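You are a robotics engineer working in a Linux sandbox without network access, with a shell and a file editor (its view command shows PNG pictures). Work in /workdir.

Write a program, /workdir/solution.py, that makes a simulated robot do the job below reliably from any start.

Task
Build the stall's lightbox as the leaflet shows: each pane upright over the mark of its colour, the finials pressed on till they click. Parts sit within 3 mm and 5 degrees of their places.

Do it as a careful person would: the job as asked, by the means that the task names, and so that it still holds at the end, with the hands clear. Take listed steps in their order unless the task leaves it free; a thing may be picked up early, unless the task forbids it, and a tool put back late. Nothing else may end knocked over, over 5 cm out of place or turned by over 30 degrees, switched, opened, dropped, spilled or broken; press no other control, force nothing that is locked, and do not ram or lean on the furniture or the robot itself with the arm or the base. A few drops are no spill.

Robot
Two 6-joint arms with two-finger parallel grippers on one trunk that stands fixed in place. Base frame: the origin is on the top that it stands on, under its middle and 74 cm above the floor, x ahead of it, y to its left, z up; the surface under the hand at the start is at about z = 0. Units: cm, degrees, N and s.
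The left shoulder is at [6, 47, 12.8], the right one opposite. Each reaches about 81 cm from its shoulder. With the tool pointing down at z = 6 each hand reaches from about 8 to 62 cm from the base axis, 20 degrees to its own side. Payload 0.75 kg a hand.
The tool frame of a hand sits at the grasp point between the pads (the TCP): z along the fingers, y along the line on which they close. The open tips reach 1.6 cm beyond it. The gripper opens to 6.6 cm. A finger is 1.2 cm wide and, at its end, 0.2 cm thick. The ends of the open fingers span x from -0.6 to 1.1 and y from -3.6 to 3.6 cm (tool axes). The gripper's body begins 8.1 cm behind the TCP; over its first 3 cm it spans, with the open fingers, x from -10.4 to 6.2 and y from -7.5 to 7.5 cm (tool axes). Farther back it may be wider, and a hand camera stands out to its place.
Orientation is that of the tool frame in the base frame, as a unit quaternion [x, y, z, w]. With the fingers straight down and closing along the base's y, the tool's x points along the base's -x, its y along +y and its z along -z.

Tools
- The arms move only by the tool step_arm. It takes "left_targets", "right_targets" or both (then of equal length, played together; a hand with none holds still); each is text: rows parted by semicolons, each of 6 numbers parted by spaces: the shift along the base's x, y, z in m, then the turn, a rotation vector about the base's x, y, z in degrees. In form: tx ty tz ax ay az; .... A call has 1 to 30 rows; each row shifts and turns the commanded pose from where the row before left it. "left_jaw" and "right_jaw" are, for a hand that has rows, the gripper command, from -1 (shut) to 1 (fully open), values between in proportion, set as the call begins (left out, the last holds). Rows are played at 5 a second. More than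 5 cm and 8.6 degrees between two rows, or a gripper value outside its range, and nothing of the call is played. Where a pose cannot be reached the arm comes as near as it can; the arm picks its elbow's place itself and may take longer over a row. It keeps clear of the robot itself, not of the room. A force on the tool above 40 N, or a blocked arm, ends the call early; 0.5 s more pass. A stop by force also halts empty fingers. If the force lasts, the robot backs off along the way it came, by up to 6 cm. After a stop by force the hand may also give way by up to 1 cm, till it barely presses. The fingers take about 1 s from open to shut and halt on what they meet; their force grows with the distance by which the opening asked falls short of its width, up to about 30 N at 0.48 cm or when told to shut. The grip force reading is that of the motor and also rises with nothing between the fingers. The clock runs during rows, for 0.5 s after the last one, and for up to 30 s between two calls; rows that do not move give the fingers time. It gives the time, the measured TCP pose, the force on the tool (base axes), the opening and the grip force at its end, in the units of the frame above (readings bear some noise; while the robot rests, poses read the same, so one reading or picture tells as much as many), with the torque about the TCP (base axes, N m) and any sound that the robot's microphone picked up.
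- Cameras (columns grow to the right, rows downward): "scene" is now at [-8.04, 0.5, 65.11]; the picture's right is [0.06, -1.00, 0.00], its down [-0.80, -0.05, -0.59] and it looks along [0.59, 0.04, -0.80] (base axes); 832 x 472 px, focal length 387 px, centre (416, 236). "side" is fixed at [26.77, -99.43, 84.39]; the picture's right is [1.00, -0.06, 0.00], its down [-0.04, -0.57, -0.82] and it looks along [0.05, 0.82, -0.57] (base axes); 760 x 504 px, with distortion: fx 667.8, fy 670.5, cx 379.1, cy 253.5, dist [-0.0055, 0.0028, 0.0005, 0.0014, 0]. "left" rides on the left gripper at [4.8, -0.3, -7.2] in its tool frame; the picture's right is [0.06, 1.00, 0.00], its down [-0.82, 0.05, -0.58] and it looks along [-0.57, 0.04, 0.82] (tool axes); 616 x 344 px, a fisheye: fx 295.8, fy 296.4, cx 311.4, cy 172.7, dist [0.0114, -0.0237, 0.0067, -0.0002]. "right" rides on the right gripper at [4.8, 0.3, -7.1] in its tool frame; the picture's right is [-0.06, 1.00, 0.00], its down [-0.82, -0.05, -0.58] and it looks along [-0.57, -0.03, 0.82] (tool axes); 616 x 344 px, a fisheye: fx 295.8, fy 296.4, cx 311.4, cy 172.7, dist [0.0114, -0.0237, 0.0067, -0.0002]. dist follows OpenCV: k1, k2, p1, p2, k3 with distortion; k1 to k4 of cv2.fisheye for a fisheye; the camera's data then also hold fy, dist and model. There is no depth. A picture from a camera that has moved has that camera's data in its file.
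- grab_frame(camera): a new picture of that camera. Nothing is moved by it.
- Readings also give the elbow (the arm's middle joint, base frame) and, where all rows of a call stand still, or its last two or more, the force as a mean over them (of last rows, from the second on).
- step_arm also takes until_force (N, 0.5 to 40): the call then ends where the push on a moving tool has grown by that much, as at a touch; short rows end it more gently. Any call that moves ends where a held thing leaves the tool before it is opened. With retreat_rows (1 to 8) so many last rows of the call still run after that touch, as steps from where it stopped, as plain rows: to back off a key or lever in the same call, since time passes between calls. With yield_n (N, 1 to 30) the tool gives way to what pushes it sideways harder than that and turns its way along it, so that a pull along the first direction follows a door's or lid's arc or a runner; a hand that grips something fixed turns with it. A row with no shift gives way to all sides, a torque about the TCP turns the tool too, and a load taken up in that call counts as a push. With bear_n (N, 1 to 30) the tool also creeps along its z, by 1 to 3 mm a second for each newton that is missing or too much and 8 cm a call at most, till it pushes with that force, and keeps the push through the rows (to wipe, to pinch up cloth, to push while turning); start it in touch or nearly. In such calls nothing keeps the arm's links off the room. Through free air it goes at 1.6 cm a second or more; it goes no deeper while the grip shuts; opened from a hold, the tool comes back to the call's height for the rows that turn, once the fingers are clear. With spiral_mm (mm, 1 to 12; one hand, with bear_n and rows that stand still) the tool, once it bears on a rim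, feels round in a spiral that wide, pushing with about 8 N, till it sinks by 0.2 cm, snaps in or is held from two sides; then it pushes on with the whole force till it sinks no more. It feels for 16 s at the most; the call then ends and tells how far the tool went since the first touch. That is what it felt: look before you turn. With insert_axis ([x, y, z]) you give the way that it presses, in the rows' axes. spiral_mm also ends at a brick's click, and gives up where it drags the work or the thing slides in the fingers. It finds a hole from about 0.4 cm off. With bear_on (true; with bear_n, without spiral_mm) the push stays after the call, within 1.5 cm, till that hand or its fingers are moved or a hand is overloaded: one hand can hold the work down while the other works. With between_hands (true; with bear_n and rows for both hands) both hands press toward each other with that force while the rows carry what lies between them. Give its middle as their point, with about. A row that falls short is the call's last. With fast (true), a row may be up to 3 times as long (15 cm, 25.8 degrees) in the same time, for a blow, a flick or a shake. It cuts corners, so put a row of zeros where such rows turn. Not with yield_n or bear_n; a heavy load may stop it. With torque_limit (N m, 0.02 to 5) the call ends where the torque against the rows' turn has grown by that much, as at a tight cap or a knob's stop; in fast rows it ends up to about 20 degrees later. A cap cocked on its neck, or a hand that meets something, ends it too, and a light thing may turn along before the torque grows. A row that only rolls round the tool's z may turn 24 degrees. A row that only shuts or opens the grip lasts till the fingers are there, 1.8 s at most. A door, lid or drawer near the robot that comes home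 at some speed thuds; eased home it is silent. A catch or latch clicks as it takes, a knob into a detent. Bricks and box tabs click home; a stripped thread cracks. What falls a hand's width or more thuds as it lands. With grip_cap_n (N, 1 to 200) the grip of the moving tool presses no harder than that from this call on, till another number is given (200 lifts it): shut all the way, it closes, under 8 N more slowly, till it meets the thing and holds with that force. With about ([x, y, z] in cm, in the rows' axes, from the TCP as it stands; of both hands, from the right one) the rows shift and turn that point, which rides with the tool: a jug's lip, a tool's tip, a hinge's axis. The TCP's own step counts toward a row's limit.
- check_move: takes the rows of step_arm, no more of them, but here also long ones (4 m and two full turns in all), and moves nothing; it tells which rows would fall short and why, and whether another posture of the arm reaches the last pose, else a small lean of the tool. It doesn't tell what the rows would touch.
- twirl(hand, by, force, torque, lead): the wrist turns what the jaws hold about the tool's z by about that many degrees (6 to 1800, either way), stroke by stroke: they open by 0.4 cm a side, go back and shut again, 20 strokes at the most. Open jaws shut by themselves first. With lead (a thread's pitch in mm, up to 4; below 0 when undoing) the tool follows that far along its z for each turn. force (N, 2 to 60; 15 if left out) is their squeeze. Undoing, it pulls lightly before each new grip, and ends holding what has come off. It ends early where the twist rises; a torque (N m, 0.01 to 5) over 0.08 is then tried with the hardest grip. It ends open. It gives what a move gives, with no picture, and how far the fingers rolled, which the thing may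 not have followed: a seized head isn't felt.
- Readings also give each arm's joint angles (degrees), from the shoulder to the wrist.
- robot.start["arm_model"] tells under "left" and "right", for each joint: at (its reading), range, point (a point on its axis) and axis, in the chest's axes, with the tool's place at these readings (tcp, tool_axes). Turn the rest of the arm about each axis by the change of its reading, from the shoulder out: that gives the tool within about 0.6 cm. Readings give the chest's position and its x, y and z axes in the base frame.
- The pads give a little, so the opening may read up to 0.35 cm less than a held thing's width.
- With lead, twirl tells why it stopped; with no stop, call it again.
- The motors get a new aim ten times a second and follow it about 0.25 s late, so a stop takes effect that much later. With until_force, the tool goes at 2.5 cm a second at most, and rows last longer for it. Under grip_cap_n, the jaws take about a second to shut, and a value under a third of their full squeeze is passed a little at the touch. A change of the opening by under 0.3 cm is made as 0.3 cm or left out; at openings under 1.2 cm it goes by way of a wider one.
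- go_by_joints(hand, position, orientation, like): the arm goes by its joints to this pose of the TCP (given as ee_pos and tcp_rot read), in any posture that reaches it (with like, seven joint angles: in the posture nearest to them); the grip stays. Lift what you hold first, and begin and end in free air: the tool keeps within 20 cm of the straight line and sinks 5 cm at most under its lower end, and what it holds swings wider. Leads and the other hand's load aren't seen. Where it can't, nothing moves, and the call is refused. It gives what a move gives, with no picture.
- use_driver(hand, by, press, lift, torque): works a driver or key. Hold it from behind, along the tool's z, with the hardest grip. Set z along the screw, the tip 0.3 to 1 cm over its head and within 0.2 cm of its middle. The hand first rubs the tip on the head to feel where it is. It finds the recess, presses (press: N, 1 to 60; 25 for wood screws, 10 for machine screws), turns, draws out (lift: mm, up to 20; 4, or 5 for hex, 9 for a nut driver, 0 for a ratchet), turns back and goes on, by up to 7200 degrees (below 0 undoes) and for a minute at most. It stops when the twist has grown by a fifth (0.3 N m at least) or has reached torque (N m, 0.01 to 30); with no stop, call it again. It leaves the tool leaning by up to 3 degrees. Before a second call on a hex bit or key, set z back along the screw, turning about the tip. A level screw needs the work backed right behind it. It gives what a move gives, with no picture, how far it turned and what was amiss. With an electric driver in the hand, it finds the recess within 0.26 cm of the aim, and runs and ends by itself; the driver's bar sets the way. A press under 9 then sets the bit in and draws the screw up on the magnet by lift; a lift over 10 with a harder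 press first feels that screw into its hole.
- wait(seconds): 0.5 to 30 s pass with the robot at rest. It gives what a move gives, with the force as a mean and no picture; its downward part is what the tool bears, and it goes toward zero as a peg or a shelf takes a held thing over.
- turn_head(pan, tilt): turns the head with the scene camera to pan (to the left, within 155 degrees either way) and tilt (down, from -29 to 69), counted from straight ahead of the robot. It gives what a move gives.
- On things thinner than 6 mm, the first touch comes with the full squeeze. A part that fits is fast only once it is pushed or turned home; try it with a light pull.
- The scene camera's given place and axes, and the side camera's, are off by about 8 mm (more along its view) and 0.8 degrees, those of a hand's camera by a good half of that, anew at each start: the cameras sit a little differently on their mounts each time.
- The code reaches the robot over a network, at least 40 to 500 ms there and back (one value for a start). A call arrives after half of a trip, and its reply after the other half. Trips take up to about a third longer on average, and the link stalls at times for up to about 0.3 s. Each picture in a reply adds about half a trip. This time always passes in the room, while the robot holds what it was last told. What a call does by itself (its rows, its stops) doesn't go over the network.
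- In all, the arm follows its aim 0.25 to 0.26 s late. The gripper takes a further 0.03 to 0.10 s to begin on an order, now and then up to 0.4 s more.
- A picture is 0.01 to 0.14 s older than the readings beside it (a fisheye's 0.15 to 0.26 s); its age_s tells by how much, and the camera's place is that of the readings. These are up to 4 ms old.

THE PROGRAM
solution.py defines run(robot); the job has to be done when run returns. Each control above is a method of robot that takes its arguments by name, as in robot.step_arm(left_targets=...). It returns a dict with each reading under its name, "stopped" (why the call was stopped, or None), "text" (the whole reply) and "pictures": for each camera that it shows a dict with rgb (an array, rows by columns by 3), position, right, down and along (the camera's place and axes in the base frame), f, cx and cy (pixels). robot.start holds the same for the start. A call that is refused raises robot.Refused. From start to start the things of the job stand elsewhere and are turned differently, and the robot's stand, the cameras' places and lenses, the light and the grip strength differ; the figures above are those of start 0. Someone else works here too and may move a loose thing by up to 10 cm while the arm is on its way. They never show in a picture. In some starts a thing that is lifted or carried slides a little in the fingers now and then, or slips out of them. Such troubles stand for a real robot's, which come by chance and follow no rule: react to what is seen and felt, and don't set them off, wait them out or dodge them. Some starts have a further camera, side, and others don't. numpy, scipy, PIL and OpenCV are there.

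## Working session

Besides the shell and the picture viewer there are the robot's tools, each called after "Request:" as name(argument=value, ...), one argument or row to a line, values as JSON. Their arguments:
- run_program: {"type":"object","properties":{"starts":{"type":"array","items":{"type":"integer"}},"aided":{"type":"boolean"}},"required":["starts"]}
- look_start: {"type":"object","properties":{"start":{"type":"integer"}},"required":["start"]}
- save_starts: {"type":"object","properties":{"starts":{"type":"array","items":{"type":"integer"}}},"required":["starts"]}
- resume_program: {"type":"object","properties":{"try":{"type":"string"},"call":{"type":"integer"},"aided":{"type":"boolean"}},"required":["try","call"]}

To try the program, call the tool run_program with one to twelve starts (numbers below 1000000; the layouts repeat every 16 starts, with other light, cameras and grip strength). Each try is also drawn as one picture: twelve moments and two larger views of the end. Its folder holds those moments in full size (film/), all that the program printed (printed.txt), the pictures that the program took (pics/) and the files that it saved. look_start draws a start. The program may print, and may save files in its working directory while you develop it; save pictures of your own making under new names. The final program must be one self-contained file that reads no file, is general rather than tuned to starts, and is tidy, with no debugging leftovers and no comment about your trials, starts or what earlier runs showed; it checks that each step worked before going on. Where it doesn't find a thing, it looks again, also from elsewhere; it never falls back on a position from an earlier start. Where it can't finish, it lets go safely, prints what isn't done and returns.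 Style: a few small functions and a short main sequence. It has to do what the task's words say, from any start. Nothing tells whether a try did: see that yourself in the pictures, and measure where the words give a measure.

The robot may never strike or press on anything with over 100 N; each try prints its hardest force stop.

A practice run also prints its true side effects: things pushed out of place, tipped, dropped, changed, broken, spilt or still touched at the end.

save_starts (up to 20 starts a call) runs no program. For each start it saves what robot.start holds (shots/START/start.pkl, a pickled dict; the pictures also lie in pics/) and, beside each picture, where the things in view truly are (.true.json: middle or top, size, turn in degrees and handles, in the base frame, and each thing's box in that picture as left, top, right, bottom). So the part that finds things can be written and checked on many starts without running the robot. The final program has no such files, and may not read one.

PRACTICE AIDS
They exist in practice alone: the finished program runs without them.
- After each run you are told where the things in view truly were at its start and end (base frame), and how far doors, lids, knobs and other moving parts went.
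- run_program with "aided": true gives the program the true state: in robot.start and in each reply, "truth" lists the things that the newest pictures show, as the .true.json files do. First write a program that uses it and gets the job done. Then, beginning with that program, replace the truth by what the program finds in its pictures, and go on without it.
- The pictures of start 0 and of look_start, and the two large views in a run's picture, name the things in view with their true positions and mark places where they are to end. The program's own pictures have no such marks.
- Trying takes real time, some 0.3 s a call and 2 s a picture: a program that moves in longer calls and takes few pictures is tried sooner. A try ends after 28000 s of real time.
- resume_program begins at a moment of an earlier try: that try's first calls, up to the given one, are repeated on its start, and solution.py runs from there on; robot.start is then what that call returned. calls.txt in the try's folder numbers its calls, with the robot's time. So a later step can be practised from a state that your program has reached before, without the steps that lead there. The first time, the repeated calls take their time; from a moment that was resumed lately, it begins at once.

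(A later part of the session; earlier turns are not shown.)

View /workdir/v.png

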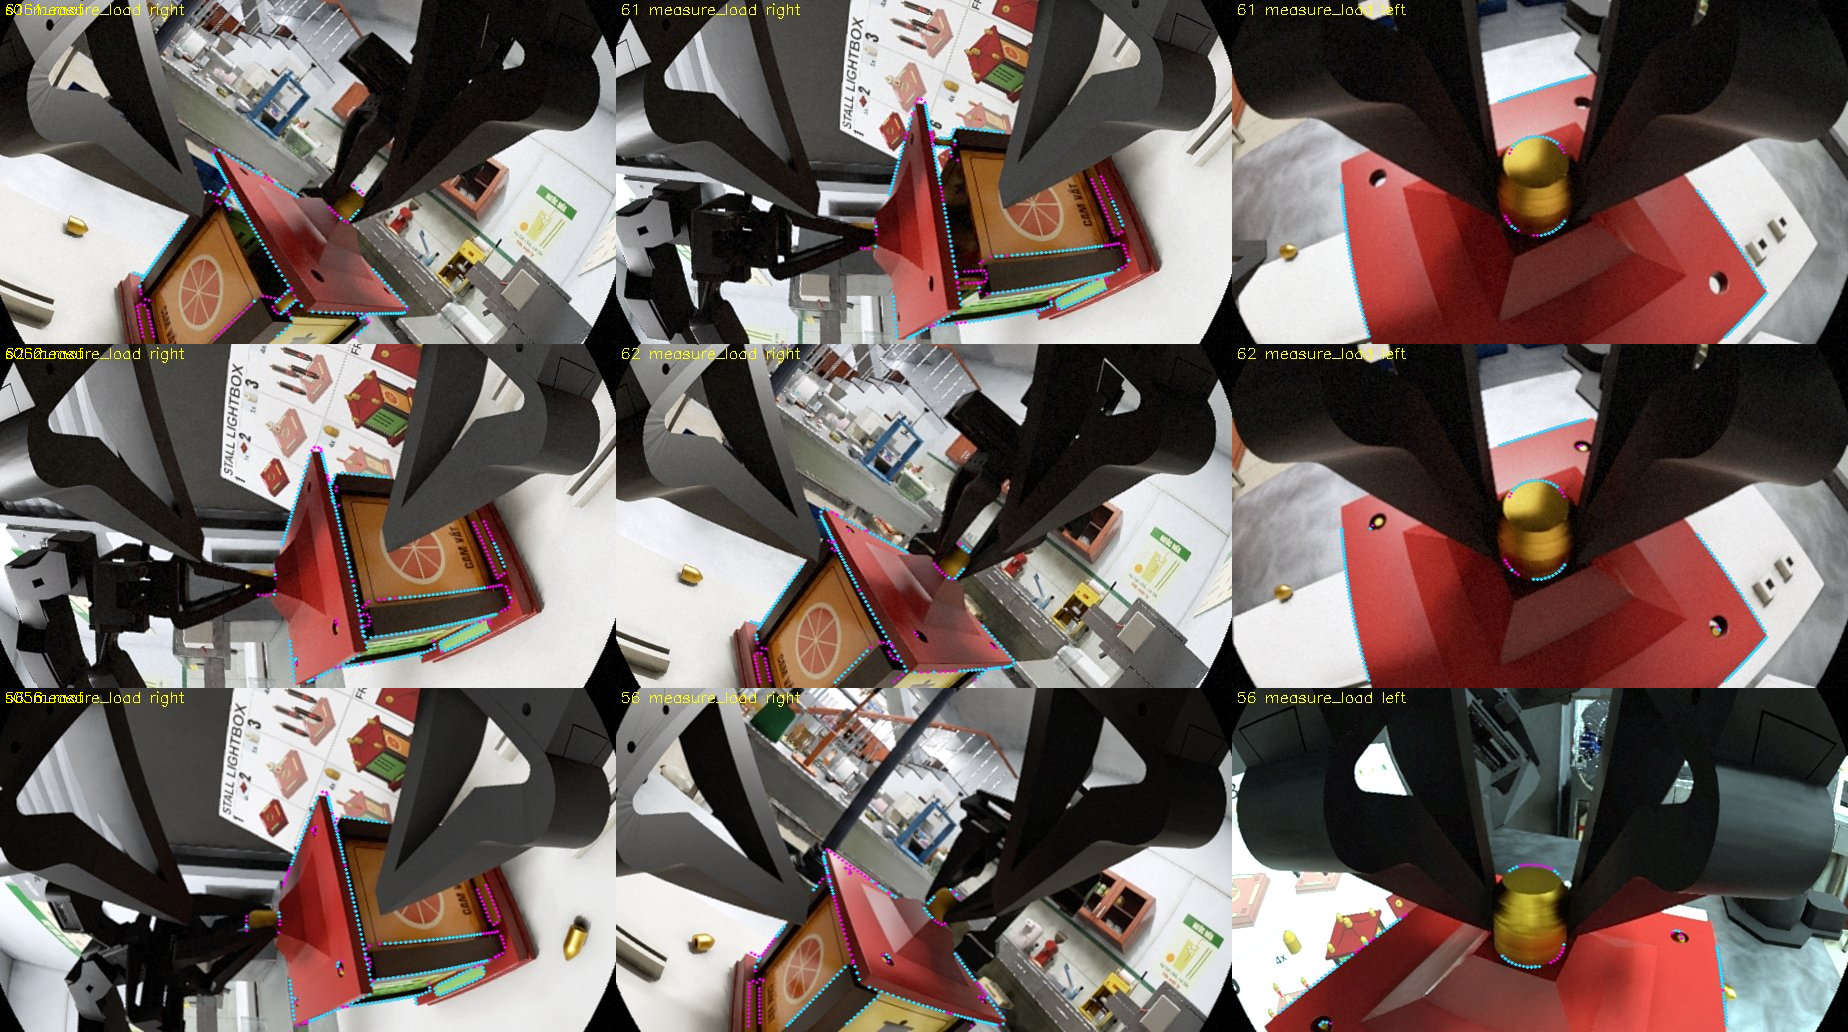

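```bash
cd /workdir; wc -l src/*.py dev/full.py dev/dbg.py; cat dev/mk.sh; cat src/a_geom.py src/b_arm.py
```

```text
   93 src/a_geom.py
  183 src/b_arm.py
   91 src/c_parts.py
  352 src/d_vision.py
  193 src/e_bench.py
  312 src/f_survey.py
  169 src/g_plan.py
  379 src/h_handle.py
   88 src/i_main.py
   42 dev/full.py
   96 dev/dbg.py
 1998 total
#!/bin/bash
# mk.sh [dev files...]: solution.py = sources + practice-only files
cd /workdir; cat src/*.py "$@" > solution.py; python3 -m py_compile solution.py
"""Builds the stall lightbox: candle, posts, panes, roof, finials.

Units are cm and degrees. Poses are 4x4 matrices in the plinth's frame: its origin is on the
table under the plinth's middle, its axes run along the plinth's sides. The plinth also serves
as the target on which both arms and their cameras are calibrated.
"""
import collections
import contextlib
import copy
import functools
import itertools

import cv2
import numpy as np
from scipy.ndimage import gaussian_filter1d
from scipy.optimize import least_squares
from scipy.spatial.distance import cdist
from scipy.spatial.transform import Rotation

X, Y, Z = np.eye(3)
inv, norm = np.linalg.inv, np.linalg.norm


class Trouble(Exception):
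    """A step did not work out."""


# ---------------------------------------------------------------- geometry

def shift(x=0.0, y=0.0, z=0.0):
    T = np.eye(4)
    T[:3, 3] = x, y, z
    return T


def turn(axis, degrees):
    """Turn about axis 0, 1 or 2; an array of angles gives an array of poses."""
    a = np.radians(degrees)
    T = np.zeros(np.shape(a) + (4, 4)) + np.eye(4)
    i, j = (axis + 1) % 3, (axis + 2) % 3
    T[..., i, i] = T[..., j, j] = np.cos(a)
    T[..., j, i], T[..., i, j] = np.sin(a), -np.sin(a)
    return T


def nudge(v):
    """Pose from a shift and a rotation vector in degrees; rows of them give an array of poses."""
    v = np.array(v, float)
    T = np.zeros(v.shape[:-1] + (4, 4)) + np.eye(4)
    T[..., :3, :3], T[..., :3, 3] = Rotation.from_rotvec(v[..., 3:], degrees=True).as_matrix(), v[..., :3]
    return T


def unnudge(T):
    return np.r_[T[:3, 3], Rotation.from_matrix(T[:3, :3]).as_rotvec(degrees=True)]


def gap_between(A, B):
    """Shift and turn, in the outer axes, that take pose A to pose B."""
    return np.r_[B[:3, 3] - A[:3, 3], unnudge(B @ inv(A))[3:]]


def moved(T, v):
    """Pose T shifted, and turned about its own origin, in the outer axes."""
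    return shift(*T[:3, 3]) @ nudge(v) @ shift(*-T[:3, 3]) @ T


def apply(T, points):
    """Points moved by a pose, or by each of an array of poses."""
    return np.asarray(points, float) @ np.swapaxes(T[..., :3, :3], -1, -2) + (T[:3, 3] if T.ndim == 2 else T[:, None, :3, 3])


def unit(v):
    return v / (norm(v, axis=-1, keepdims=True) + 1e-12)


def angle(a, b):
    return np.degrees(np.arccos(np.clip(unit(a) @ unit(b), -1, 1)))


def heading(v):
    return np.degrees(np.arctan2(v[1], v[0]))


def box_distance(points, boxes):
    """Distances of points (..., 3) from boxes, each a pose and three half sizes: (..., boxes)."""
    T = np.array([b[0] for b in boxes])
    local = (points @ np.hstack(T[:, :3, :3])).reshape(points.shape[:-1] + (-1, 3))
    out = np.abs(local - np.einsum('bi,bij->bj', T[:, :3, 3], T[:, :3, :3])) - [b[1] for b in boxes]
    return norm(np.maximum(out, 0), axis=-1) + np.minimum(out.max(-1), 0)


DOWN = turn(1, 180)


# ---------------------------------------------------------------- the arms

SIDES = {'left': 1, 'right': -1}
SHOULDER = (6.0, 47.0, 12.8)
CRANK, UPPER_ARM, FOREARM, HAND = 5.955, 30.0, 30.0, 20.0
JOINT_RANGE = np.array([[-100, 120], [-70, 66], [22, 165], [-165, 165], [16, 121], [-168, 168]])
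# By how many degrees each joint lags behind its aim.
FRICTION = np.array([0.33, 0.68, 0.45, 0.2, 0.12, 0.28])
OPEN, PAD = 6.6, 0.35
# Spheres (x, y, z, radius) in the tool frame: rail, motor and wrist, camera, bracket.
HAND_BALLS = np.array([[x, y, -9.9, 1.9] for x in (-1.3, 1.3) for y in (-5.7, -3, 0, 3, 5.7)]
                      + [[0, 0, z, 3.8] for z in (-13, -16.5, -20)]
                      + [[5.2, 0, -8.2, 1.7], [3.6, 0, -10.5, 1.5], [-4.5, 0, -12.5, 2.4]]
                      + [[-7.9, y, z, 2.6] for y in (-0.8, 0.8) for z in (-10.7, -12.6)])
# The same for one finger, with y counted from its pad.
FINGER_BALLS = np.array([[0, 0.15, 1.1, 0.5], [0, 0.3, 0.3, 0.6], [0.3, 0.5, -0.8, 0.7], [-0.3, 0.5, -0.8, 0.7],
                         [0.6, 0.8, -2.2, 0.9], [-0.6, 0.8, -2.2, 0.9], [1.1, 1.2, -4, 1.2],
                         [-1.1, 1.2, -4, 1.2], [1.3, 1.6, -6.4, 1.7], [-1.3, 1.6, -6.4, 1.7]]) + [PAD, 0, 0, 0]
# How far joint zeros, the camera's mount and the arm's foot may be off.
CALIBRATION_SPREAD = np.r_[1.2, 1, 1, 2.5, 1.5, 1.5, [0.5] * 3, [0.5] * 3, 2, 1.5, 0.2, 0.3, 0.3, 1]


def links(side, q):
    """Poses of the shoulder, the elbow and the tool in the base frame, for one or many postures."""
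    q = np.moveaxis(np.asarray(q, float), -1, 0)
    shoulder = shift(SHOULDER[0], side * SHOULDER[1], SHOULDER[2]) @ turn(2, -side * q[0]) @ turn(1, q[1])
    elbow = shoulder @ shift(CRANK, 0, UPPER_ARM) @ turn(1, q[2])
    wrist = elbow @ shift(z=FOREARM) @ turn(2, -side * q[3]) @ turn(1, q[4]) @ turn(2, -side * q[5])
    return shoulder, elbow, wrist @ shift(z=HAND)


def joints(side, T):
    """The elbow-up postures for tool poses in the base frame; NaN where they are out of reach."""
    w = T[..., :3, 3] - HAND * T[..., :3, 2] - np.multiply(SHOULDER, (1, side, 1))
    x, y, z = np.moveaxis(w, -1, 0)
    upper, kink = np.hypot(CRANK, UPPER_ARM), np.arctan2(CRANK, UPPER_ARM)
    cos = (x * x + y * y + z * z - upper ** 2 - FOREARM ** 2) / (2 * upper * FOREARM)
    bend = np.arccos(np.where(np.abs(cos) <= 1, cos, np.nan))
    swing = np.arctan2(y, x)
    lean = np.arctan2(np.hypot(x, y), z) - np.arctan2(FOREARM * np.sin(bend), upper + FOREARM * cos)
    W = turn(1, -np.degrees(lean + bend)) @ turn(2, -np.degrees(swing)) @ T
    return np.degrees(np.stack([-side * swing, lean - kink, bend + kink, -side * np.arctan2(W[..., 1, 2], W[..., 0, 2]),
                                np.arccos(np.clip(W[..., 2, 2], -1, 1)),
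                                -side * np.arctan2(W[..., 2, 1], -W[..., 2, 0])], -1))


def slack(q):
    """Degrees left to the nearest joint limit; those of a nearly straight elbow give little reach and count less.

    The wrist also has to keep off the axis round which the shoulder swings.
    """
    spare = np.minimum((q - JOINT_RANGE[:, 0]) * [1, 1, 0.3, 1, 1, 1], JOINT_RANGE[:, 1] - q)
    lean, bend = np.radians(q[..., 1]), np.radians(q[..., 2])
    off_axis = UPPER_ARM * np.sin(lean) + CRANK * np.cos(lean) + FOREARM * np.sin(lean + bend)
    return np.nan_to_num(np.minimum(spare.min(-1), 2 * (off_axis - 8)), nan=-99)


def read_pose(reply, name):
    T = shift(*reply[name + '_ee_pos'])
    T[:3, :3] = Rotation.from_quat(reply[name + '_tcp_rot']).as_matrix()
    return T


def camera_pose(picture):
    T = shift(*picture['position'])
    T[:3, :3] = Rotation.from_matrix(np.column_stack([picture[k] for k in ('right', 'down', 'along')])).as_matrix()
    return T


def hand_balls(gap):
    finger = FINGER_BALLS + [0, gap / 2, 0, 0]
    return np.vstack([finger, finger * [1, -1, 1, 1], HAND_BALLS])


class Arm:
    """One arm: its calibrated kinematics, its commanded and measured joints, and what it holds."""

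    def __init__(self, robot, name):
        self.robot, self.name, self.side = robot, name, SIDES[name]
        self.held, self.grip, self.open_view, self.partner = None, None, None, None
        self.at_work, self.clicked = False, False
        self.read(robot.start)
        self.aim, self.bias, self.base = self.q, np.zeros(6), np.eye(4)
        self.nominal_mount = inv(read_pose(robot.start, name)) @ camera_pose(robot.start['pictures'][name])
        self.error = np.zeros(18)
        self.sightings, self.finger_sightings = [], []

    def read(self, reply):
        told = np.array(reply[self.name + '_joint angles'])[[0, 1, 3, 4, 5, 6]]
        fine = joints(self.side, read_pose(reply, self.name))
        self.q = fine if np.abs(fine - told).max() < 1 else told
        self.gap = reply[self.name + '_finger_gap']
        self.force = np.array(reply[self.name + '_force'])
        self.clicked |= any(sound in reply['text'].partition('heard')[2] for sound in ('snap', 'click'))
        if self.held:
            self.held.pose = self.tool() @ self.grip

    def foot(self, error=None):
        return nudge((self.error if error is None else error)[12:]) @ self.base

    def mount(self, error=None):
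        return self.nominal_mount @ nudge((self.error if error is None else error)[6:12])

    def tool(self, q=None, error=None):
        q, error = self.q if q is None else q, self.error if error is None else error
        return self.foot(error) @ links(self.side, q + error[:6])[2]

    def posture(self, T):
        return joints(self.side, inv(self.foot()) @ T) - self.error[:6]

    def balls(self, q, gap=None, load=None):
        """Centres (postures, n, 3) and radii (n) of spheres that cover the arm and a load."""
        hand = np.vstack([hand_balls(self.gap if gap is None else gap)] + ([] if load is None else [load]))
        sets = (np.array([[1.5, 0, z, 4.5] for z in (10, 17, 24, 30)]),
                np.array([[0, 0, z, 3.8] for z in (0, 5, 10, 15, 20, 25)]), hand)
        poses = links(self.side, np.atleast_2d(q) + self.error[:6])
        centres = [apply(self.foot() @ T, b[:, :3]) for T, b in zip(poses, sets)]
        return np.concatenate(centres, 1), np.vstack(sets)[:, 3]

    def play(self, postures, opening=None, **options):
        """Sends postures as rows, one after the other."""
        if (slack(np.array(postures)) < -3).any():
            raise Trouble('a pose is out of the %s arm\'s reach' % self.name)
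        lead_in = np.linspace(self.aim, postures[0], int(np.abs(postures[0] - self.aim).sum() / 4) + 1, endpoint=False)
        plan = np.vstack([lead_in, postures])
        poses = links(self.side, plan)[2]
        rows = [' '.join('%.7f' % v for v in gap_between(a, b) / [100, 100, 100, 1, 1, 1])
                for a, b in zip(poses, poses[1:])]
        if opening is not None:
            options[self.name + '_jaw'] = float(np.clip(2 * opening / OPEN - 1, -1, 1))
        for i in range(0, len(rows), 30):
            try:
                reply = self.robot.step_arm(**{self.name + '_targets': '; '.join(rows[i:i + 30])}, **options)
            except self.robot.Refused as refusal:
                self.aim = plan[i]
                raise Trouble('a move was refused: %s' % refusal)
            self.read(reply)
            self.partner.read(reply)
            if reply['stopped'] or np.abs(self.q - plan[min(i + 30, len(rows))]).max() > 3 and 'out of reach' in reply['text']:
                self.aim = self.q
                raise Trouble('the %s arm was stopped: %s' % (self.name, reply['stopped'] or 'out of reach'))
        self.aim = np.array(postures[-1], float)

    def follow(self, corners, speed=1.0, **options):
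        """Moves through postures along straight lines in joint space, easing in and out."""
        corners = np.vstack([self.aim, corners])
        dense = np.vstack([np.linspace(a, b, 40, endpoint=False) for a, b in zip(corners, corners[1:])] + [corners[-1]])
        T = links(self.side, dense)[2]
        turned = np.degrees(norm(np.diff(T[:, :3, :3], axis=0), axis=(1, 2))) / np.sqrt(2)
        cost = np.max([norm(np.diff(T[:, :3, 3], axis=0), axis=1) / 3.5, turned / 6.4,
                       np.abs(np.diff(dense, axis=0)).max(1) / 9], axis=0)
        way = np.r_[0, np.cumsum(cost + 1e-9)] / speed
        steps = np.r_[0.5, np.ones(max(0, int(np.ceil(way[-1] - 1)))), 0.5]
        marks = np.cumsum(steps) / steps.sum() * way[-1]
        self.play(np.column_stack([np.interp(marks, way, column) for column in dense.T]), **options)
        self.bias = self.aim - self.q - 0.7 * FRICTION * np.clip((corners[-1] - corners[-2]) / 2, -1, 1)

    def creep(self, T, learn=0.6, **options):
        """Moves the tool along a straight line, leading each joint by its friction.

        In free air, `learn` is the share of the miss at the end that corrects later moves.
        """
        start = self.tool()
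        v = gap_between(start, T)
        rows = int(np.ceil(max(2, norm(v[:3]) / 0.8 + 1.5, norm(v[3:]) / 3)))
        shares = np.linspace(0, 1, rows + 1)
        path = self.posture(np.array([moved(start, v * s) for s in shares + 0.3 * shares * (1 - shares)]))
        way = np.clip(np.diff(path, axis=0) * rows / 0.12, -1, 1)
        self.play(path[1:] + self.bias + FRICTION * way, **options)
        self.bias = self.bias + learn * np.clip(path[-1] - self.q, -1, 1)

    def settle(self, T, held=np.eye(4), within=0.07):
        """Creeps till the tool, or a point that rides with it, stands over its goal."""
        for _ in range(4):
            self.creep(T)
            miss = gap_between(self.tool() @ held, T @ held)
            if norm(miss[:3] * [1, 1, 0.5]) < within:
                return

    def jaws(self, opening):
        self.play([self.aim] * int(2 + abs(opening - self.gap)), opening)
```

```bash
cd /workdir; cat src/c_parts.py src/d_vision.py
```

```text
# ---------------------------------------------------------------- the kit

BOARD_TOP, PLINTH_TOP = 0.8, 3.9
BOARD_HALF, PLINTH_HALF, PITCH = (16.0, 40.0), 7.4, 5.45
TENON, POST_BODY, PIN, ROOF_PLATE = 1.6, 12.6, 1.9, 0.8
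PANE_SIZE = (0.4, 10.0, 12.5)
EAVES = PLINTH_TOP + POST_BODY
COLOURS = ('pink', 'yellow', 'orange', 'green')
WIDTH = {'candle': 3.8, 'post': 1.8, 'pane': 0.4, 'roof': 2.05, 'finial': 1.7}


def block(x, y, z0, z1, at=(0, 0)):
    """A box with half sizes x and y that reaches from z0 to z1."""
    return shift(at[0], at[1], (z0 + z1) / 2), np.array([x, y, (z1 - z0) / 2])


# A part's origin is the middle of its foot, with z up when it is in place.
BLOCKS = {
    'candle': [block(1.8, 1.8, 0, 4.6), block(0.5, 0.5, 4.6, 6.7)],
    'post': [block(0.9, 0.9, TENON, TENON + POST_BODY), block(0.57, 0.57, 0, TENON),
             block(0.3, 0.3, TENON + POST_BODY, TENON + POST_BODY + PIN)],
    'pane': [block(PANE_SIZE[0] / 2, PANE_SIZE[1] / 2, 0, PANE_SIZE[2])],
    'roof': [block(7.5, 7.5, 0, ROOF_PLATE), block(3.8, 3.8, ROOF_PLATE, 1.6), block(2.2, 2.2, 1.6, 3.0),
             block(0.9, 0.9, 3.0, 5.4)],
    'finial': [block(0.8, 0.8, 0, 2.6)],
}


def cuboid(box):
    return apply(box[0], np.array(list(itertools.product((-1, 1), repeat=3))) * box[1])


def lathe(*profile):
    """Vertices of a round solid from pairs of radius and height."""
    return np.vstack([(turn(2, np.arange(20) * 18.0) @ [r, 0, z, 1])[:, :3] for r, z in profile])


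# The convex solids whose outlines are looked for, with their paint.
SOLIDS = {
    'candle': [(lathe((1.9, 0), (1.9, 4.5)), 'wax'), (lathe((0.3, 4.7), (0.57, 5.3), (0.47, 5.9), (0.08, 6.7)), 'flame')],
    'post': [(cuboid(BLOCKS['post'][0]), 'wood'), (cuboid(BLOCKS['post'][1]), 'wood'),
             (lathe((0.35, 14.2), (0.35, 15.75), (0.17, 16.1)), 'brass')],
    'pane': [(cuboid(BLOCKS['pane'][0]), None)],
    'roof': [(cuboid(BLOCKS['roof'][0]), 'red'), (lathe((1.03, 3.0), (1.03, 4.4), (0.7, 5.4)), 'brass')],
    'finial': [(lathe((0.85, 0), (0.85, 1.6), (0.55, 2.15), (0.12, 2.6)), 'brass')],
}


class Part:
    def __init__(self, kind, pose, colour=None):
        self.kind, self.pose, self.colour = kind, pose, colour
        self.placed, self.examined, self.origin, self.tries = False, False, pose, 0
        self.spread = np.r_[0.5, 0.5, 0.1, 1, 1, 3]

    def edges(self, view):
        boxes = self.boxes()
        return [(*silhouette(view, self.pose, vertices), paint or self.colour, boxes[:k] + boxes[k + 1:])
                for k, (vertices, paint) in enumerate(SOLIDS[self.kind])]

    def __str__(self):
        return '%s %s' % (self.colour, self.kind) if self.kind == 'pane' else self.kind

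    def boxes(self):
        return [(self.pose @ T, half) for T, half in BLOCKS[self.kind]]

    @property
    def middle(self):
        return self.boxes()[0][0][:3, 3]

    def balls(self, grip):
        """Spheres that cover the part, in the frame of a tool that holds it with that grip."""
        rows = []
        for T, half in BLOCKS[self.kind]:
            r = np.clip(half.min(), 0.7, 1.8)
            axes = [np.linspace(-1, 1, int(np.ceil(h / r / 1.2))) * (h - r) if h > 1.2 * r else [0] for h in half]
            rows += [np.r_[apply(grip @ T, p), r] for p in itertools.product(*axes)]
        return np.array(rows)


FLOOR = [block(100, 150, -10, 0), block(*BOARD_HALF, 0, BOARD_TOP)]
FURNITURE = [block(7.8, 7.8, 0, PLINTH_TOP),
             (shift(17, 0, 0) @ turn(1, 32) @ shift(3, 0, 16), np.array([3, 24, 16])),
             block(5, 150, 0, 120, (40, 0)), block(13, 11, 0, 9, (-2, -54))]
MAST = shift(0, 0, 0) @ turn(1, -9) @ shift(z=35), np.array([4, 4, 35])
HOLDERS = {'post': block(1.25, 1.25, 0, 1.9), 'pane': block(0.9, 3.9, 0, 1.9)}
# Room that is kept free as long as it is not known where the parts stand.
UNKNOWN = block(BOARD_HALF[0], BOARD_HALF[1], 0, 17.2)
QUARTERS = turn(2, np.arange(4) * 90.0)
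CORNERS = QUARTERS @ shift(-PITCH, -PITCH, PLINTH_TOP - TENON)


# ---------------------------------------------------------------- seeing

FIXED = np.full(6, 1e-4)
# How far a colour may stray from a paint, and the paint's shades from shadow to gloss, relative to white.
PAINTS = {
    'red': (0.24, [(0.42, 0.05, 0.05), (0.82, 0.17, 0.15), (0.82, 0.48, 0.44)]),
    'brass': (0.2, [(0.3, 0.19, 0.04), (0.8, 0.57, 0.12), (1.1, 0.98, 0.45)]),
    'wax': (0.2, [(0.45, 0.4, 0.32), (1.14, 1.12, 1.06)]),
    'flame': (0.2, [(0.45, 0.33, 0.12), (0.85, 0.7, 0.33), (1.05, 0.98, 0.55)]),
    'wood': (0.12, [(0.06, 0.025, 0.015), (0.2, 0.09, 0.05), (0.42, 0.25, 0.17)]),
    'black': (0.15, [(0, 0, 0), (0.25, 0.25, 0.25)]),
    'pink': (0.15, [(0.35, 0.13, 0.12), (0.5, 0.27, 0.3), (0.95, 0.64, 0.76), (1.04, 0.84, 0.97)]),
    'yellow': (0.18, [(0.44, 0.3, 0.11), (0.62, 0.54, 0.26), (0.95, 0.88, 0.47), (1.1, 1.06, 0.72)]),
    'orange': (0.18, [(0.42, 0.19, 0.04), (0.66, 0.38, 0.11), (0.97, 0.7, 0.24), (1.0, 0.8, 0.45), (1.12, 0.92, 0.44)]),
    'green': (0.2, [(0.22, 0.28, 0.07), (0.55, 0.76, 0.35), (0.86, 1.03, 0.64)]),
}


@functools.cache
def paint_table(paint):
    tolerance, shades = PAINTS[paint]
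    colours = np.indices((64, 64, 64)).reshape(3, -1).T / 50
    shades = np.linspace(shades[:-1], shades[1:], 12).reshape(-1, 3)
    dim = np.eye(3) - 0.4 / 3
    stray = cdist(colours @ dim, shades @ dim).min(1)
    return np.float32(np.clip(1.15 - stray / tolerance, 0, 1)).reshape(64, 64, 64)


def likeness(rgb, paint):
    """How well white-balanced colours match a paint, from 0 to 1."""
    cell = np.clip(rgb * 50 + 0.5, 0, 63).astype(int)
    return paint_table(paint)[cell[..., 0], cell[..., 1], cell[..., 2]]


def sample(image, pixels):
    flat = np.float32(pixels).reshape(-1, 2)
    flat = np.pad(flat, ((0, -len(flat) % 1000 + 1000), (0, 0))).reshape(-1, 1000, 2)
    found = cv2.remap(image, flat, None, cv2.INTER_LINEAR, borderMode=cv2.BORDER_REPLICATE)
    return found.reshape((-1,) + image.shape[2:])[:pixels.size // 2].reshape(pixels.shape[:-1] + image.shape[2:])


class View:
    """A white-balanced picture with the pose of its camera."""

    def __init__(self, picture, pose, spread, arm=None):
        rgb = np.float32(picture['rgb'])
        few = rgb[::4, ::4].reshape(-1, 3)
        self.rgb = rgb / np.median(few[few.min(1) >= np.percentile(few.min(1), 84)], axis=0)
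        self.pose, self.spread, self.arm = pose, np.array(spread, float), arm
        self.focal = np.array([picture['f'], picture.get('fy', picture['f'])])
        self.centre = np.array([picture['cx'], picture['cy']])
        self.bend = np.r_[picture['dist'][3::-1], 1] if picture.get('model') == 'fisheye' else None
        self.balls, self.fingers = np.zeros((0, 4)), np.zeros(rgb.shape[:2], np.uint8)
        self.carried, self.maps = {}, {}

    def of(self, thing):
        """This view, its camera moved along with a thing that has been carried on since."""
        view = copy.copy(self)
        view.pose = self.carried.get(thing, np.eye(4)) @ self.pose
        return view

    def cover_fingers(self, mount, gap):
        """Marks where the camera's own fingers are in the picture."""
        corners = np.vstack([FINGERTIP, FINGER_REST]) + [0, gap / 2, 0]
        rim = np.linspace(corners, np.roll(corners, -1, axis=0), 5, axis=1).reshape(-1, 3)
        self.fingers = np.zeros_like(self.fingers)
        for mirror in (1, -1):
            polygon = [np.int32(self.pixels(apply(self.pose @ inv(mount), rim * [1, mirror, 1])))]
            cv2.polylines(cv2.fillPoly(self.fingers, polygon, 1), polygon, True, 1, 7)

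    @property
    def eye(self):
        return self.pose[:3, 3]

    def pixels(self, points):
        v = (points - self.eye) @ self.pose[:3, :3]
        if self.bend is None:
            return v[..., :2] / np.maximum(v[..., 2:], 1e-3) * self.focal + self.centre
        t = np.arctan2(norm(v[..., :2], axis=-1), v[..., 2])
        return unit(v[..., :2]) * (t * np.polyval(self.bend, np.minimum(t * t, 2)))[..., None] * self.focal + self.centre

    def rays(self, pixels):
        w = (np.asarray(pixels, float) - self.centre) / self.focal
        r = norm(w, axis=-1, keepdims=True)
        t = np.arctan(r) if self.bend is None else r
        for _ in range(0 if self.bend is None else 5):
            t = r / np.polyval(self.bend, t * t)
        return np.concatenate([unit(w) * np.sin(t), np.cos(t)], -1) @ self.pose[:3, :3].T

    def on_level(self, pixels, z):
        rays = self.rays(pixels)
        return self.eye + rays * (z - self.eye[2]) / np.minimum(rays[..., 2:], -1e-3)

    def painted(self, paint, blur=0.0):
        """Where the picture shows a paint (without one, the picture itself), blurred by about so many pixels."""
        blur = 1.5 ** round(np.log(np.clip(blur, 0.2, 12)) / np.log(1.5))
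        if (paint, 0) not in self.maps:
            self.maps[paint, 0] = likeness(self.rgb, paint) if paint else self.rgb
        if (paint, blur) not in self.maps:
            self.maps[paint, blur] = cv2.GaussianBlur(self.maps[paint, 0], (0, 0), blur)
        return self.maps[paint, blur]

    def frames(self, pixels):
        """Which pixels lie in the picture, beside the camera's own fingers."""
        inside = ((pixels > 5) & (pixels < np.array(self.rgb.shape[1::-1]) - 6)).all(-1)
        return inside & (sample(self.fingers, pixels) == 0) & ((self.bend is None) | (norm(pixels - self.centre, axis=-1) < 300))

    def shows(self, points, boxes=()):
        """Which points are in the picture and not behind an arm or a box."""
        return self.frames(self.pixels(points)) & ~hidden(self.eye, points, self.balls, boxes)


def hidden(eye, points, balls, boxes):
    """Which points lie behind a sphere or a box, as seen from the eye."""
    rays, ranges = unit(points - eye), norm(points - eye, axis=1)[:, None]
    to_ball = balls[:, :3] - eye
    along = rays @ to_ball.T
    behind = ((along > 0) & (along < ranges + 0.3) & ((to_ball ** 2).sum(1) - along ** 2 < balls[:, 3] ** 2)).any(1)
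    if not boxes:
        return behind
    T, half = np.array([b[0] for b in boxes]), np.array([b[1] for b in boxes]) - 0.04
    local = np.einsum('bi,bij->bj', eye - T[:, :3, 3], T[:, :3, :3])
    slope = 1 / ((rays @ np.hstack(T[:, :3, :3])).reshape(len(points), -1, 3) + 1e-9)
    near, far = (-half - local) * slope, (half - local) * slope
    enter, leave = np.minimum(near, far).max(2), np.maximum(near, far).min(2)
    return behind | ((enter < leave) & (enter > 0) & (enter < ranges - 0.1)).any(1)


def along_edges(view, pose, starts, ends, spacing=4.0):
    """Points about `spacing` pixels apart on edges, and the edges' directions there."""
    lengths = norm(view.pixels(apply(pose, ends)) - view.pixels(apply(pose, starts)), axis=1)
    reach = np.r_[0, np.cumsum(np.minimum(lengths, 400))]
    marks = np.arange(spacing / 2, reach[-1], spacing)
    i = np.searchsorted(reach, marks) - 1
    share = (marks - reach[i]) / (reach[i + 1] - reach[i])
    keep = (lengths[i] < 12) | (np.minimum(share, 1 - share) * lengths[i] > 2)
    return (starts[i] + share[:, None] * (ends - starts)[i])[keep], unit(ends - starts)[i][keep]


def silhouette(view, pose, vertices):
    """Edges round a convex solid as the camera sees it, with the solid on their right in the picture."""
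    v = apply(inv(view.pose) @ pose, vertices)
    ahead = unit(unit(v).mean(0))
    right = unit(np.cross(Y, ahead))
    flat = np.c_[v @ right, v @ np.cross(ahead, right)] / (v @ ahead)[:, None]
    hull = cv2.convexHull(np.float32(flat * 1000), returnPoints=False)[:, 0]
    return vertices[hull], vertices[np.roll(hull, -1)]


def normals_in(view, points, directions):
    """Pixels of edge points, and the normals there that point away from the edge's right."""
    pixels = view.pixels(points)
    tangents = unit(view.pixels(points + 0.02 * directions) - pixels)
    return pixels, tangents[:, ::-1] * [1, -1]


def outline(view, thing, others=()):
    """The thing's visible edges: (points in its own frame, directions, paint on their right) each."""
    found = []
    for starts, ends, paint, boxes in thing.edges(view):
        points, directions = along_edges(view, thing.pose, starts, ends)
        if len(points):
            seen = view.shows(apply(thing.pose, points), boxes + [b for o in others if o is not thing for b in o.boxes()])
            if seen.any():
                found.append((points[seen], directions[seen], paint))
    return found


def trace(view, thing, others, reach):
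    """Finds the thing's edges within `reach` pixels: points, pixels found, normals, and how many were sought."""
    found, sought = [(np.zeros((0, 3)), np.zeros((0, 2)), np.zeros((0, 2)))], 0
    steps = np.arange(-reach - 3, reach + 3.01, 0.5)
    for points, directions, paint in outline(view, thing, others):
        pixels, normals = normals_in(view, apply(thing.pose, points), directions @ thing.pose[:3, :3].T)
        line = pixels[:, None] + steps[:, None] * normals[:, None]
        profile = np.mean([sample(view.rgb, line + d * normals[:, None, ::-1] * [1, -1]) for d in (-1.3, 0, 1.3)], axis=0)
        # The lens blurs linear light, so an edge lies where that changes fastest.
        sharp, slope = (norm(gaussian_filter1d(p, 1.6, axis=1, order=1), axis=2) for p in (profile ** 2.2, profile))
        match = likeness(profile, paint)
        before, at, after = sharp[:, 4:-6], sharp[:, 5:-5], sharp[:, 6:-4]
        inside, outside = np.maximum(match[:, :-10], match[:, 1:-9]), np.minimum(match[:, 8:-2], match[:, 10:])
        step = inside - outside * (0.3 if paint == 'wax' else 1)
        score = (at >= before) * (at > after) * step * np.minimum(slope[:, 5:-5] / 0.03, 1)
        rows, best = np.arange(len(points)), (score * (1 - 0.4 * (steps[5:-5] / reach) ** 2)).argmax(1)
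        a, b, c = before[rows, best], at[rows, best], after[rows, best]
        offset = steps[5 + best] + 0.25 * (a - c) / np.minimum(a - 2 * b + c, -1e-9)
        good = score[rows, best] > 0.25
        found.append((points[good], (pixels + offset[:, None] * normals)[good], normals[good]))
        sought += len(points)
    return [np.vstack(column) for column in zip(*found)] + [sought]


def adjust(views, things, others=(), reaches=(6, 3, 2)):
    """Moves cameras and things, within their spreads, till the things' edges fit the pictures.

    Each gets `doubt`, the covariance of its pose; each thing also `fit`, the share of its edge
    points that lie on an edge in the pictures, and `support`, their number.
    """
    items = list(views) + list(things)
    begin = [item.pose for item in items]
    prior = [inv(np.diag(i.spread ** 2) if np.ndim(i.spread) == 1 else i.spread) for i in items]
    slots = {id(item): slice(6 * k, 6 * k + 6) for k, item in enumerate(items)}
    for reach in reaches:
        traced = [(v, t, *trace(v.of(t), t, list(things) + list(others), reach)) for v in views for t in things]
        for _ in range(3):
            H, g = np.zeros((6 * len(items),) * 2), np.zeros(6 * len(items))
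            for item, start, weight in zip(items, begin, prior):
                s = slots[id(item)]
                H[s, s], g[s] = weight, weight @ gap_between(item.pose, start)
            hits = {id(t): np.zeros(2) for t in things}
            for view, thing, points, targets, normals, sought in traced:
                P = apply(thing.pose, points)
                at = view.of(thing).pixels(P + np.vstack([np.zeros(3), np.eye(3) * 0.01])[:, None])
                miss = ((targets - at[0]) * normals).sum(1)
                slope = ((at[1:] - at[0]) * normals).sum(2).T / 0.01
                J = np.zeros((len(P), len(g)))
                for item, sign in ((thing, 1), (view, -1)):
                    J[:, slots[id(item)]] = sign * np.c_[slope, np.radians(np.cross(P - item.pose[:3, 3], slope))]
                weight = 2.5 / (1 + len(P) / 80) / (1 + (miss / (0.3 * reach)) ** 2)
                # An outline may also look evenly swollen or shrunk by a fraction of a pixel.
                swell, firmness = J.T @ weight, weight.sum() + 10
                H += J.T @ (J * weight[:, None]) - np.outer(swell, swell) / firmness
                g += J.T @ (miss * weight) - swell * (miss @ weight) / firmness
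                hits[id(thing)] += (np.abs(miss) < 1.3).sum(), sought
            step = np.linalg.solve(H, g)
            for item in items:
                item.pose = moved(item.pose, step[slots[id(item)]])
    covariance = inv(H)
    for item in items:
        item.doubt = covariance[slots[id(item)], slots[id(item)]]
    for thing in things:
        thing.support, thing.fit = hits[id(thing)][0], hits[id(thing)][0] / max(1, hits[id(thing)][1])


def contrast(views, thing, others, poses, depth):
    """For poses near its own, how much more the thing's paint shows just inside its edges than just outside."""
    total, count = np.zeros(len(poses)), 1e-9
    for view in (v.of(thing) for v in views):
        for points, directions, paint in outline(view, thing, others):
            step = len(points) // 40 + 1
            rays = points[::step] - apply(inv(thing.pose), view.eye)
            out = depth * unit(np.cross(directions[::step], rays))
            blur = 0.5 * depth * view.focal[0] / norm(rays, axis=1).mean()
            pixels = view.pixels(apply(poses, np.vstack([points[::step] - out, points[::step] + out])))
            inside, outside = np.split(sample(view.painted(paint, blur), pixels), 2, axis=1)
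            if paint == 'wax':
                # Wax is nearly as white as the board, so any change of shade counts.
                change = norm(np.subtract(*np.split(sample(view.painted(None, blur), pixels), 2, axis=1)), axis=2)
                outside = outside * np.exp(-change / 0.25)
            total, count = total + step * (inside - outside).sum(1), count + step * len(rays)
    return total / count


def search(views, thing, others, ways, depths=(0.7, 0.4, 0.2)):
    """Moves a thing to where it stands out best; `ways` are rows of shift and turn, each a likely move."""
    start, best, random = thing.pose, np.zeros((1, len(ways))), np.random.default_rng(0)
    for k, depth in enumerate(depths):
        cloud = np.vstack([best, random.choice(best, 500) + random.normal(size=(500, len(ways))) * 0.4 ** k])
        poses = moved(start, cloud @ ways)
        score = contrast(views, thing, others, poses, depth) - 0.012 * (cloud ** 2).sum(1)
        best, thing.pose = cloud[np.argsort(-score)[:8]], poses[score.argmax()]
    return score.max()


def grid(step, *extents):
    """Shifts a step apart, up to these extents along x, y and z."""
    return np.array(list(itertools.product(*[np.arange(-int(e / step), int(e / step) + 1) * step for e in extents])))


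def square(half_x, half_y, z, T=np.eye(4), inward=True):
    """Edges of a level rectangle; seen from above, its inside (or else its outside) is on their right."""
    corners = apply(T, [[half_x, half_y, z], [half_x, -half_y, z], [-half_x, -half_y, z], [-half_x, half_y, z]])
    corners = corners if inward else corners[::-1]
    return corners, np.roll(corners, -1, axis=0)


class Plinth:
    """The plinth as a target: the edges of its colour marks, its sockets and its far corners."""
    pose, spread, placed = np.eye(4), FIXED, True

    def boxes(self):
        return [block(PLINTH_HALF, PLINTH_HALF, 0, PLINTH_TOP)]

    def edges(self, view):
        pieces = []
        for Q in turn(2, np.arange(4) * 90.0):
            far = apply(inv(self.pose @ Q), view.eye)[0] < 5
            starts, ends = square(0.545, 3.57, PLINTH_TOP, Q @ shift(6.59), False)
            pieces += [(starts[[0, 1, 3]], ends[[0, 1, 3]]) if far else (starts, ends),
                       square(0.66, 0.66, PLINTH_TOP, Q @ shift(PITCH, PITCH), False)]
            if far:
                rim = apply(Q, [[PLINTH_HALF, y, PLINTH_TOP] for y in (PLINTH_HALF, 4, -4, -PLINTH_HALF)])
                pieces.append((rim[::2], rim[1::2]))
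        return [(*map(np.vstack, zip(*pieces)), 'red', [])]


class Building(Plinth):
    """The plinth and the parts that are on it, as one target; only posts and roof add edges to it."""

    def __init__(self, parts):
        self.parts = parts

    def boxes(self, *but):
        return super().boxes() + [box for part in self.parts if part not in but for box in part.boxes()]

    def edges(self, view):
        pieces = [(*edge[:3], self.boxes()[1:]) for edge in super().edges(view)]
        for part in (part for part in self.parts if part.kind in ('post', 'roof')):
            around = self.boxes(part)
            pieces += [(apply(part.pose, starts), apply(part.pose, ends), paint, boxes + around)
                       for starts, ends, paint, boxes in part.edges(view)]
        return pieces


# The outline of a fingertip as its own camera sees it, in the tool frame, with y counted from the pad.
FINGERTIP = np.array([[1.32, 0.81, -0.31], [0.89, 0.0, 1.71], [-0.1, -0.04, 1.63], [-0.86, 0.12, -1.01]])
FINGER_REST = np.array([[-2.6, 0.3, -7], [-1, 7, -7.5], [3.6, 7, -5], [2.8, 3.4, -2.4], [1.9, 1.8, -2.3]])


class Fingertips:
    spread = np.r_[[0.8] * 3, [0.5] * 3]

    def __init__(self, pose, gap):
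        self.pose, self.gap = pose, gap

    def boxes(self):
        return []

    def edges(self, view):
        line = FINGERTIP + [0, self.gap / 2, 0]
        other = line[::-1] * [1, -1, 1]
        return [(np.vstack([line[1:], other[1:]]), np.vstack([line[:-1], other[:-1]]), 'black', [])]


def pose_miss(predicted, seen, doubt):
    return np.linalg.solve(np.linalg.cholesky(doubt), gap_between(predicted, seen))


def calibrate(arm):
    """Fits the arm's joint zeros, camera mount and foot to all that its camera has seen."""
    play = np.diag(np.r_[[0.1] * 3, [0.25] * 3] ** 2)

    def misses(error):
        mount = arm.mount(error)
        cameras = arm.tool(np.array([q for q, _, _ in arm.sightings]), error) @ mount
        return np.concatenate([error / CALIBRATION_SPREAD]
                              + [pose_miss(T, seen, doubt + play) for T, (_, seen, doubt) in zip(cameras, arm.sightings)]
                              + [pose_miss(inv(mount), seen, doubt + play / 25) for seen, doubt in arm.finger_sightings])

    arm.error = least_squares(misses, arm.error, loss='soft_l1', f_scale=2, max_nfev=25).x
```

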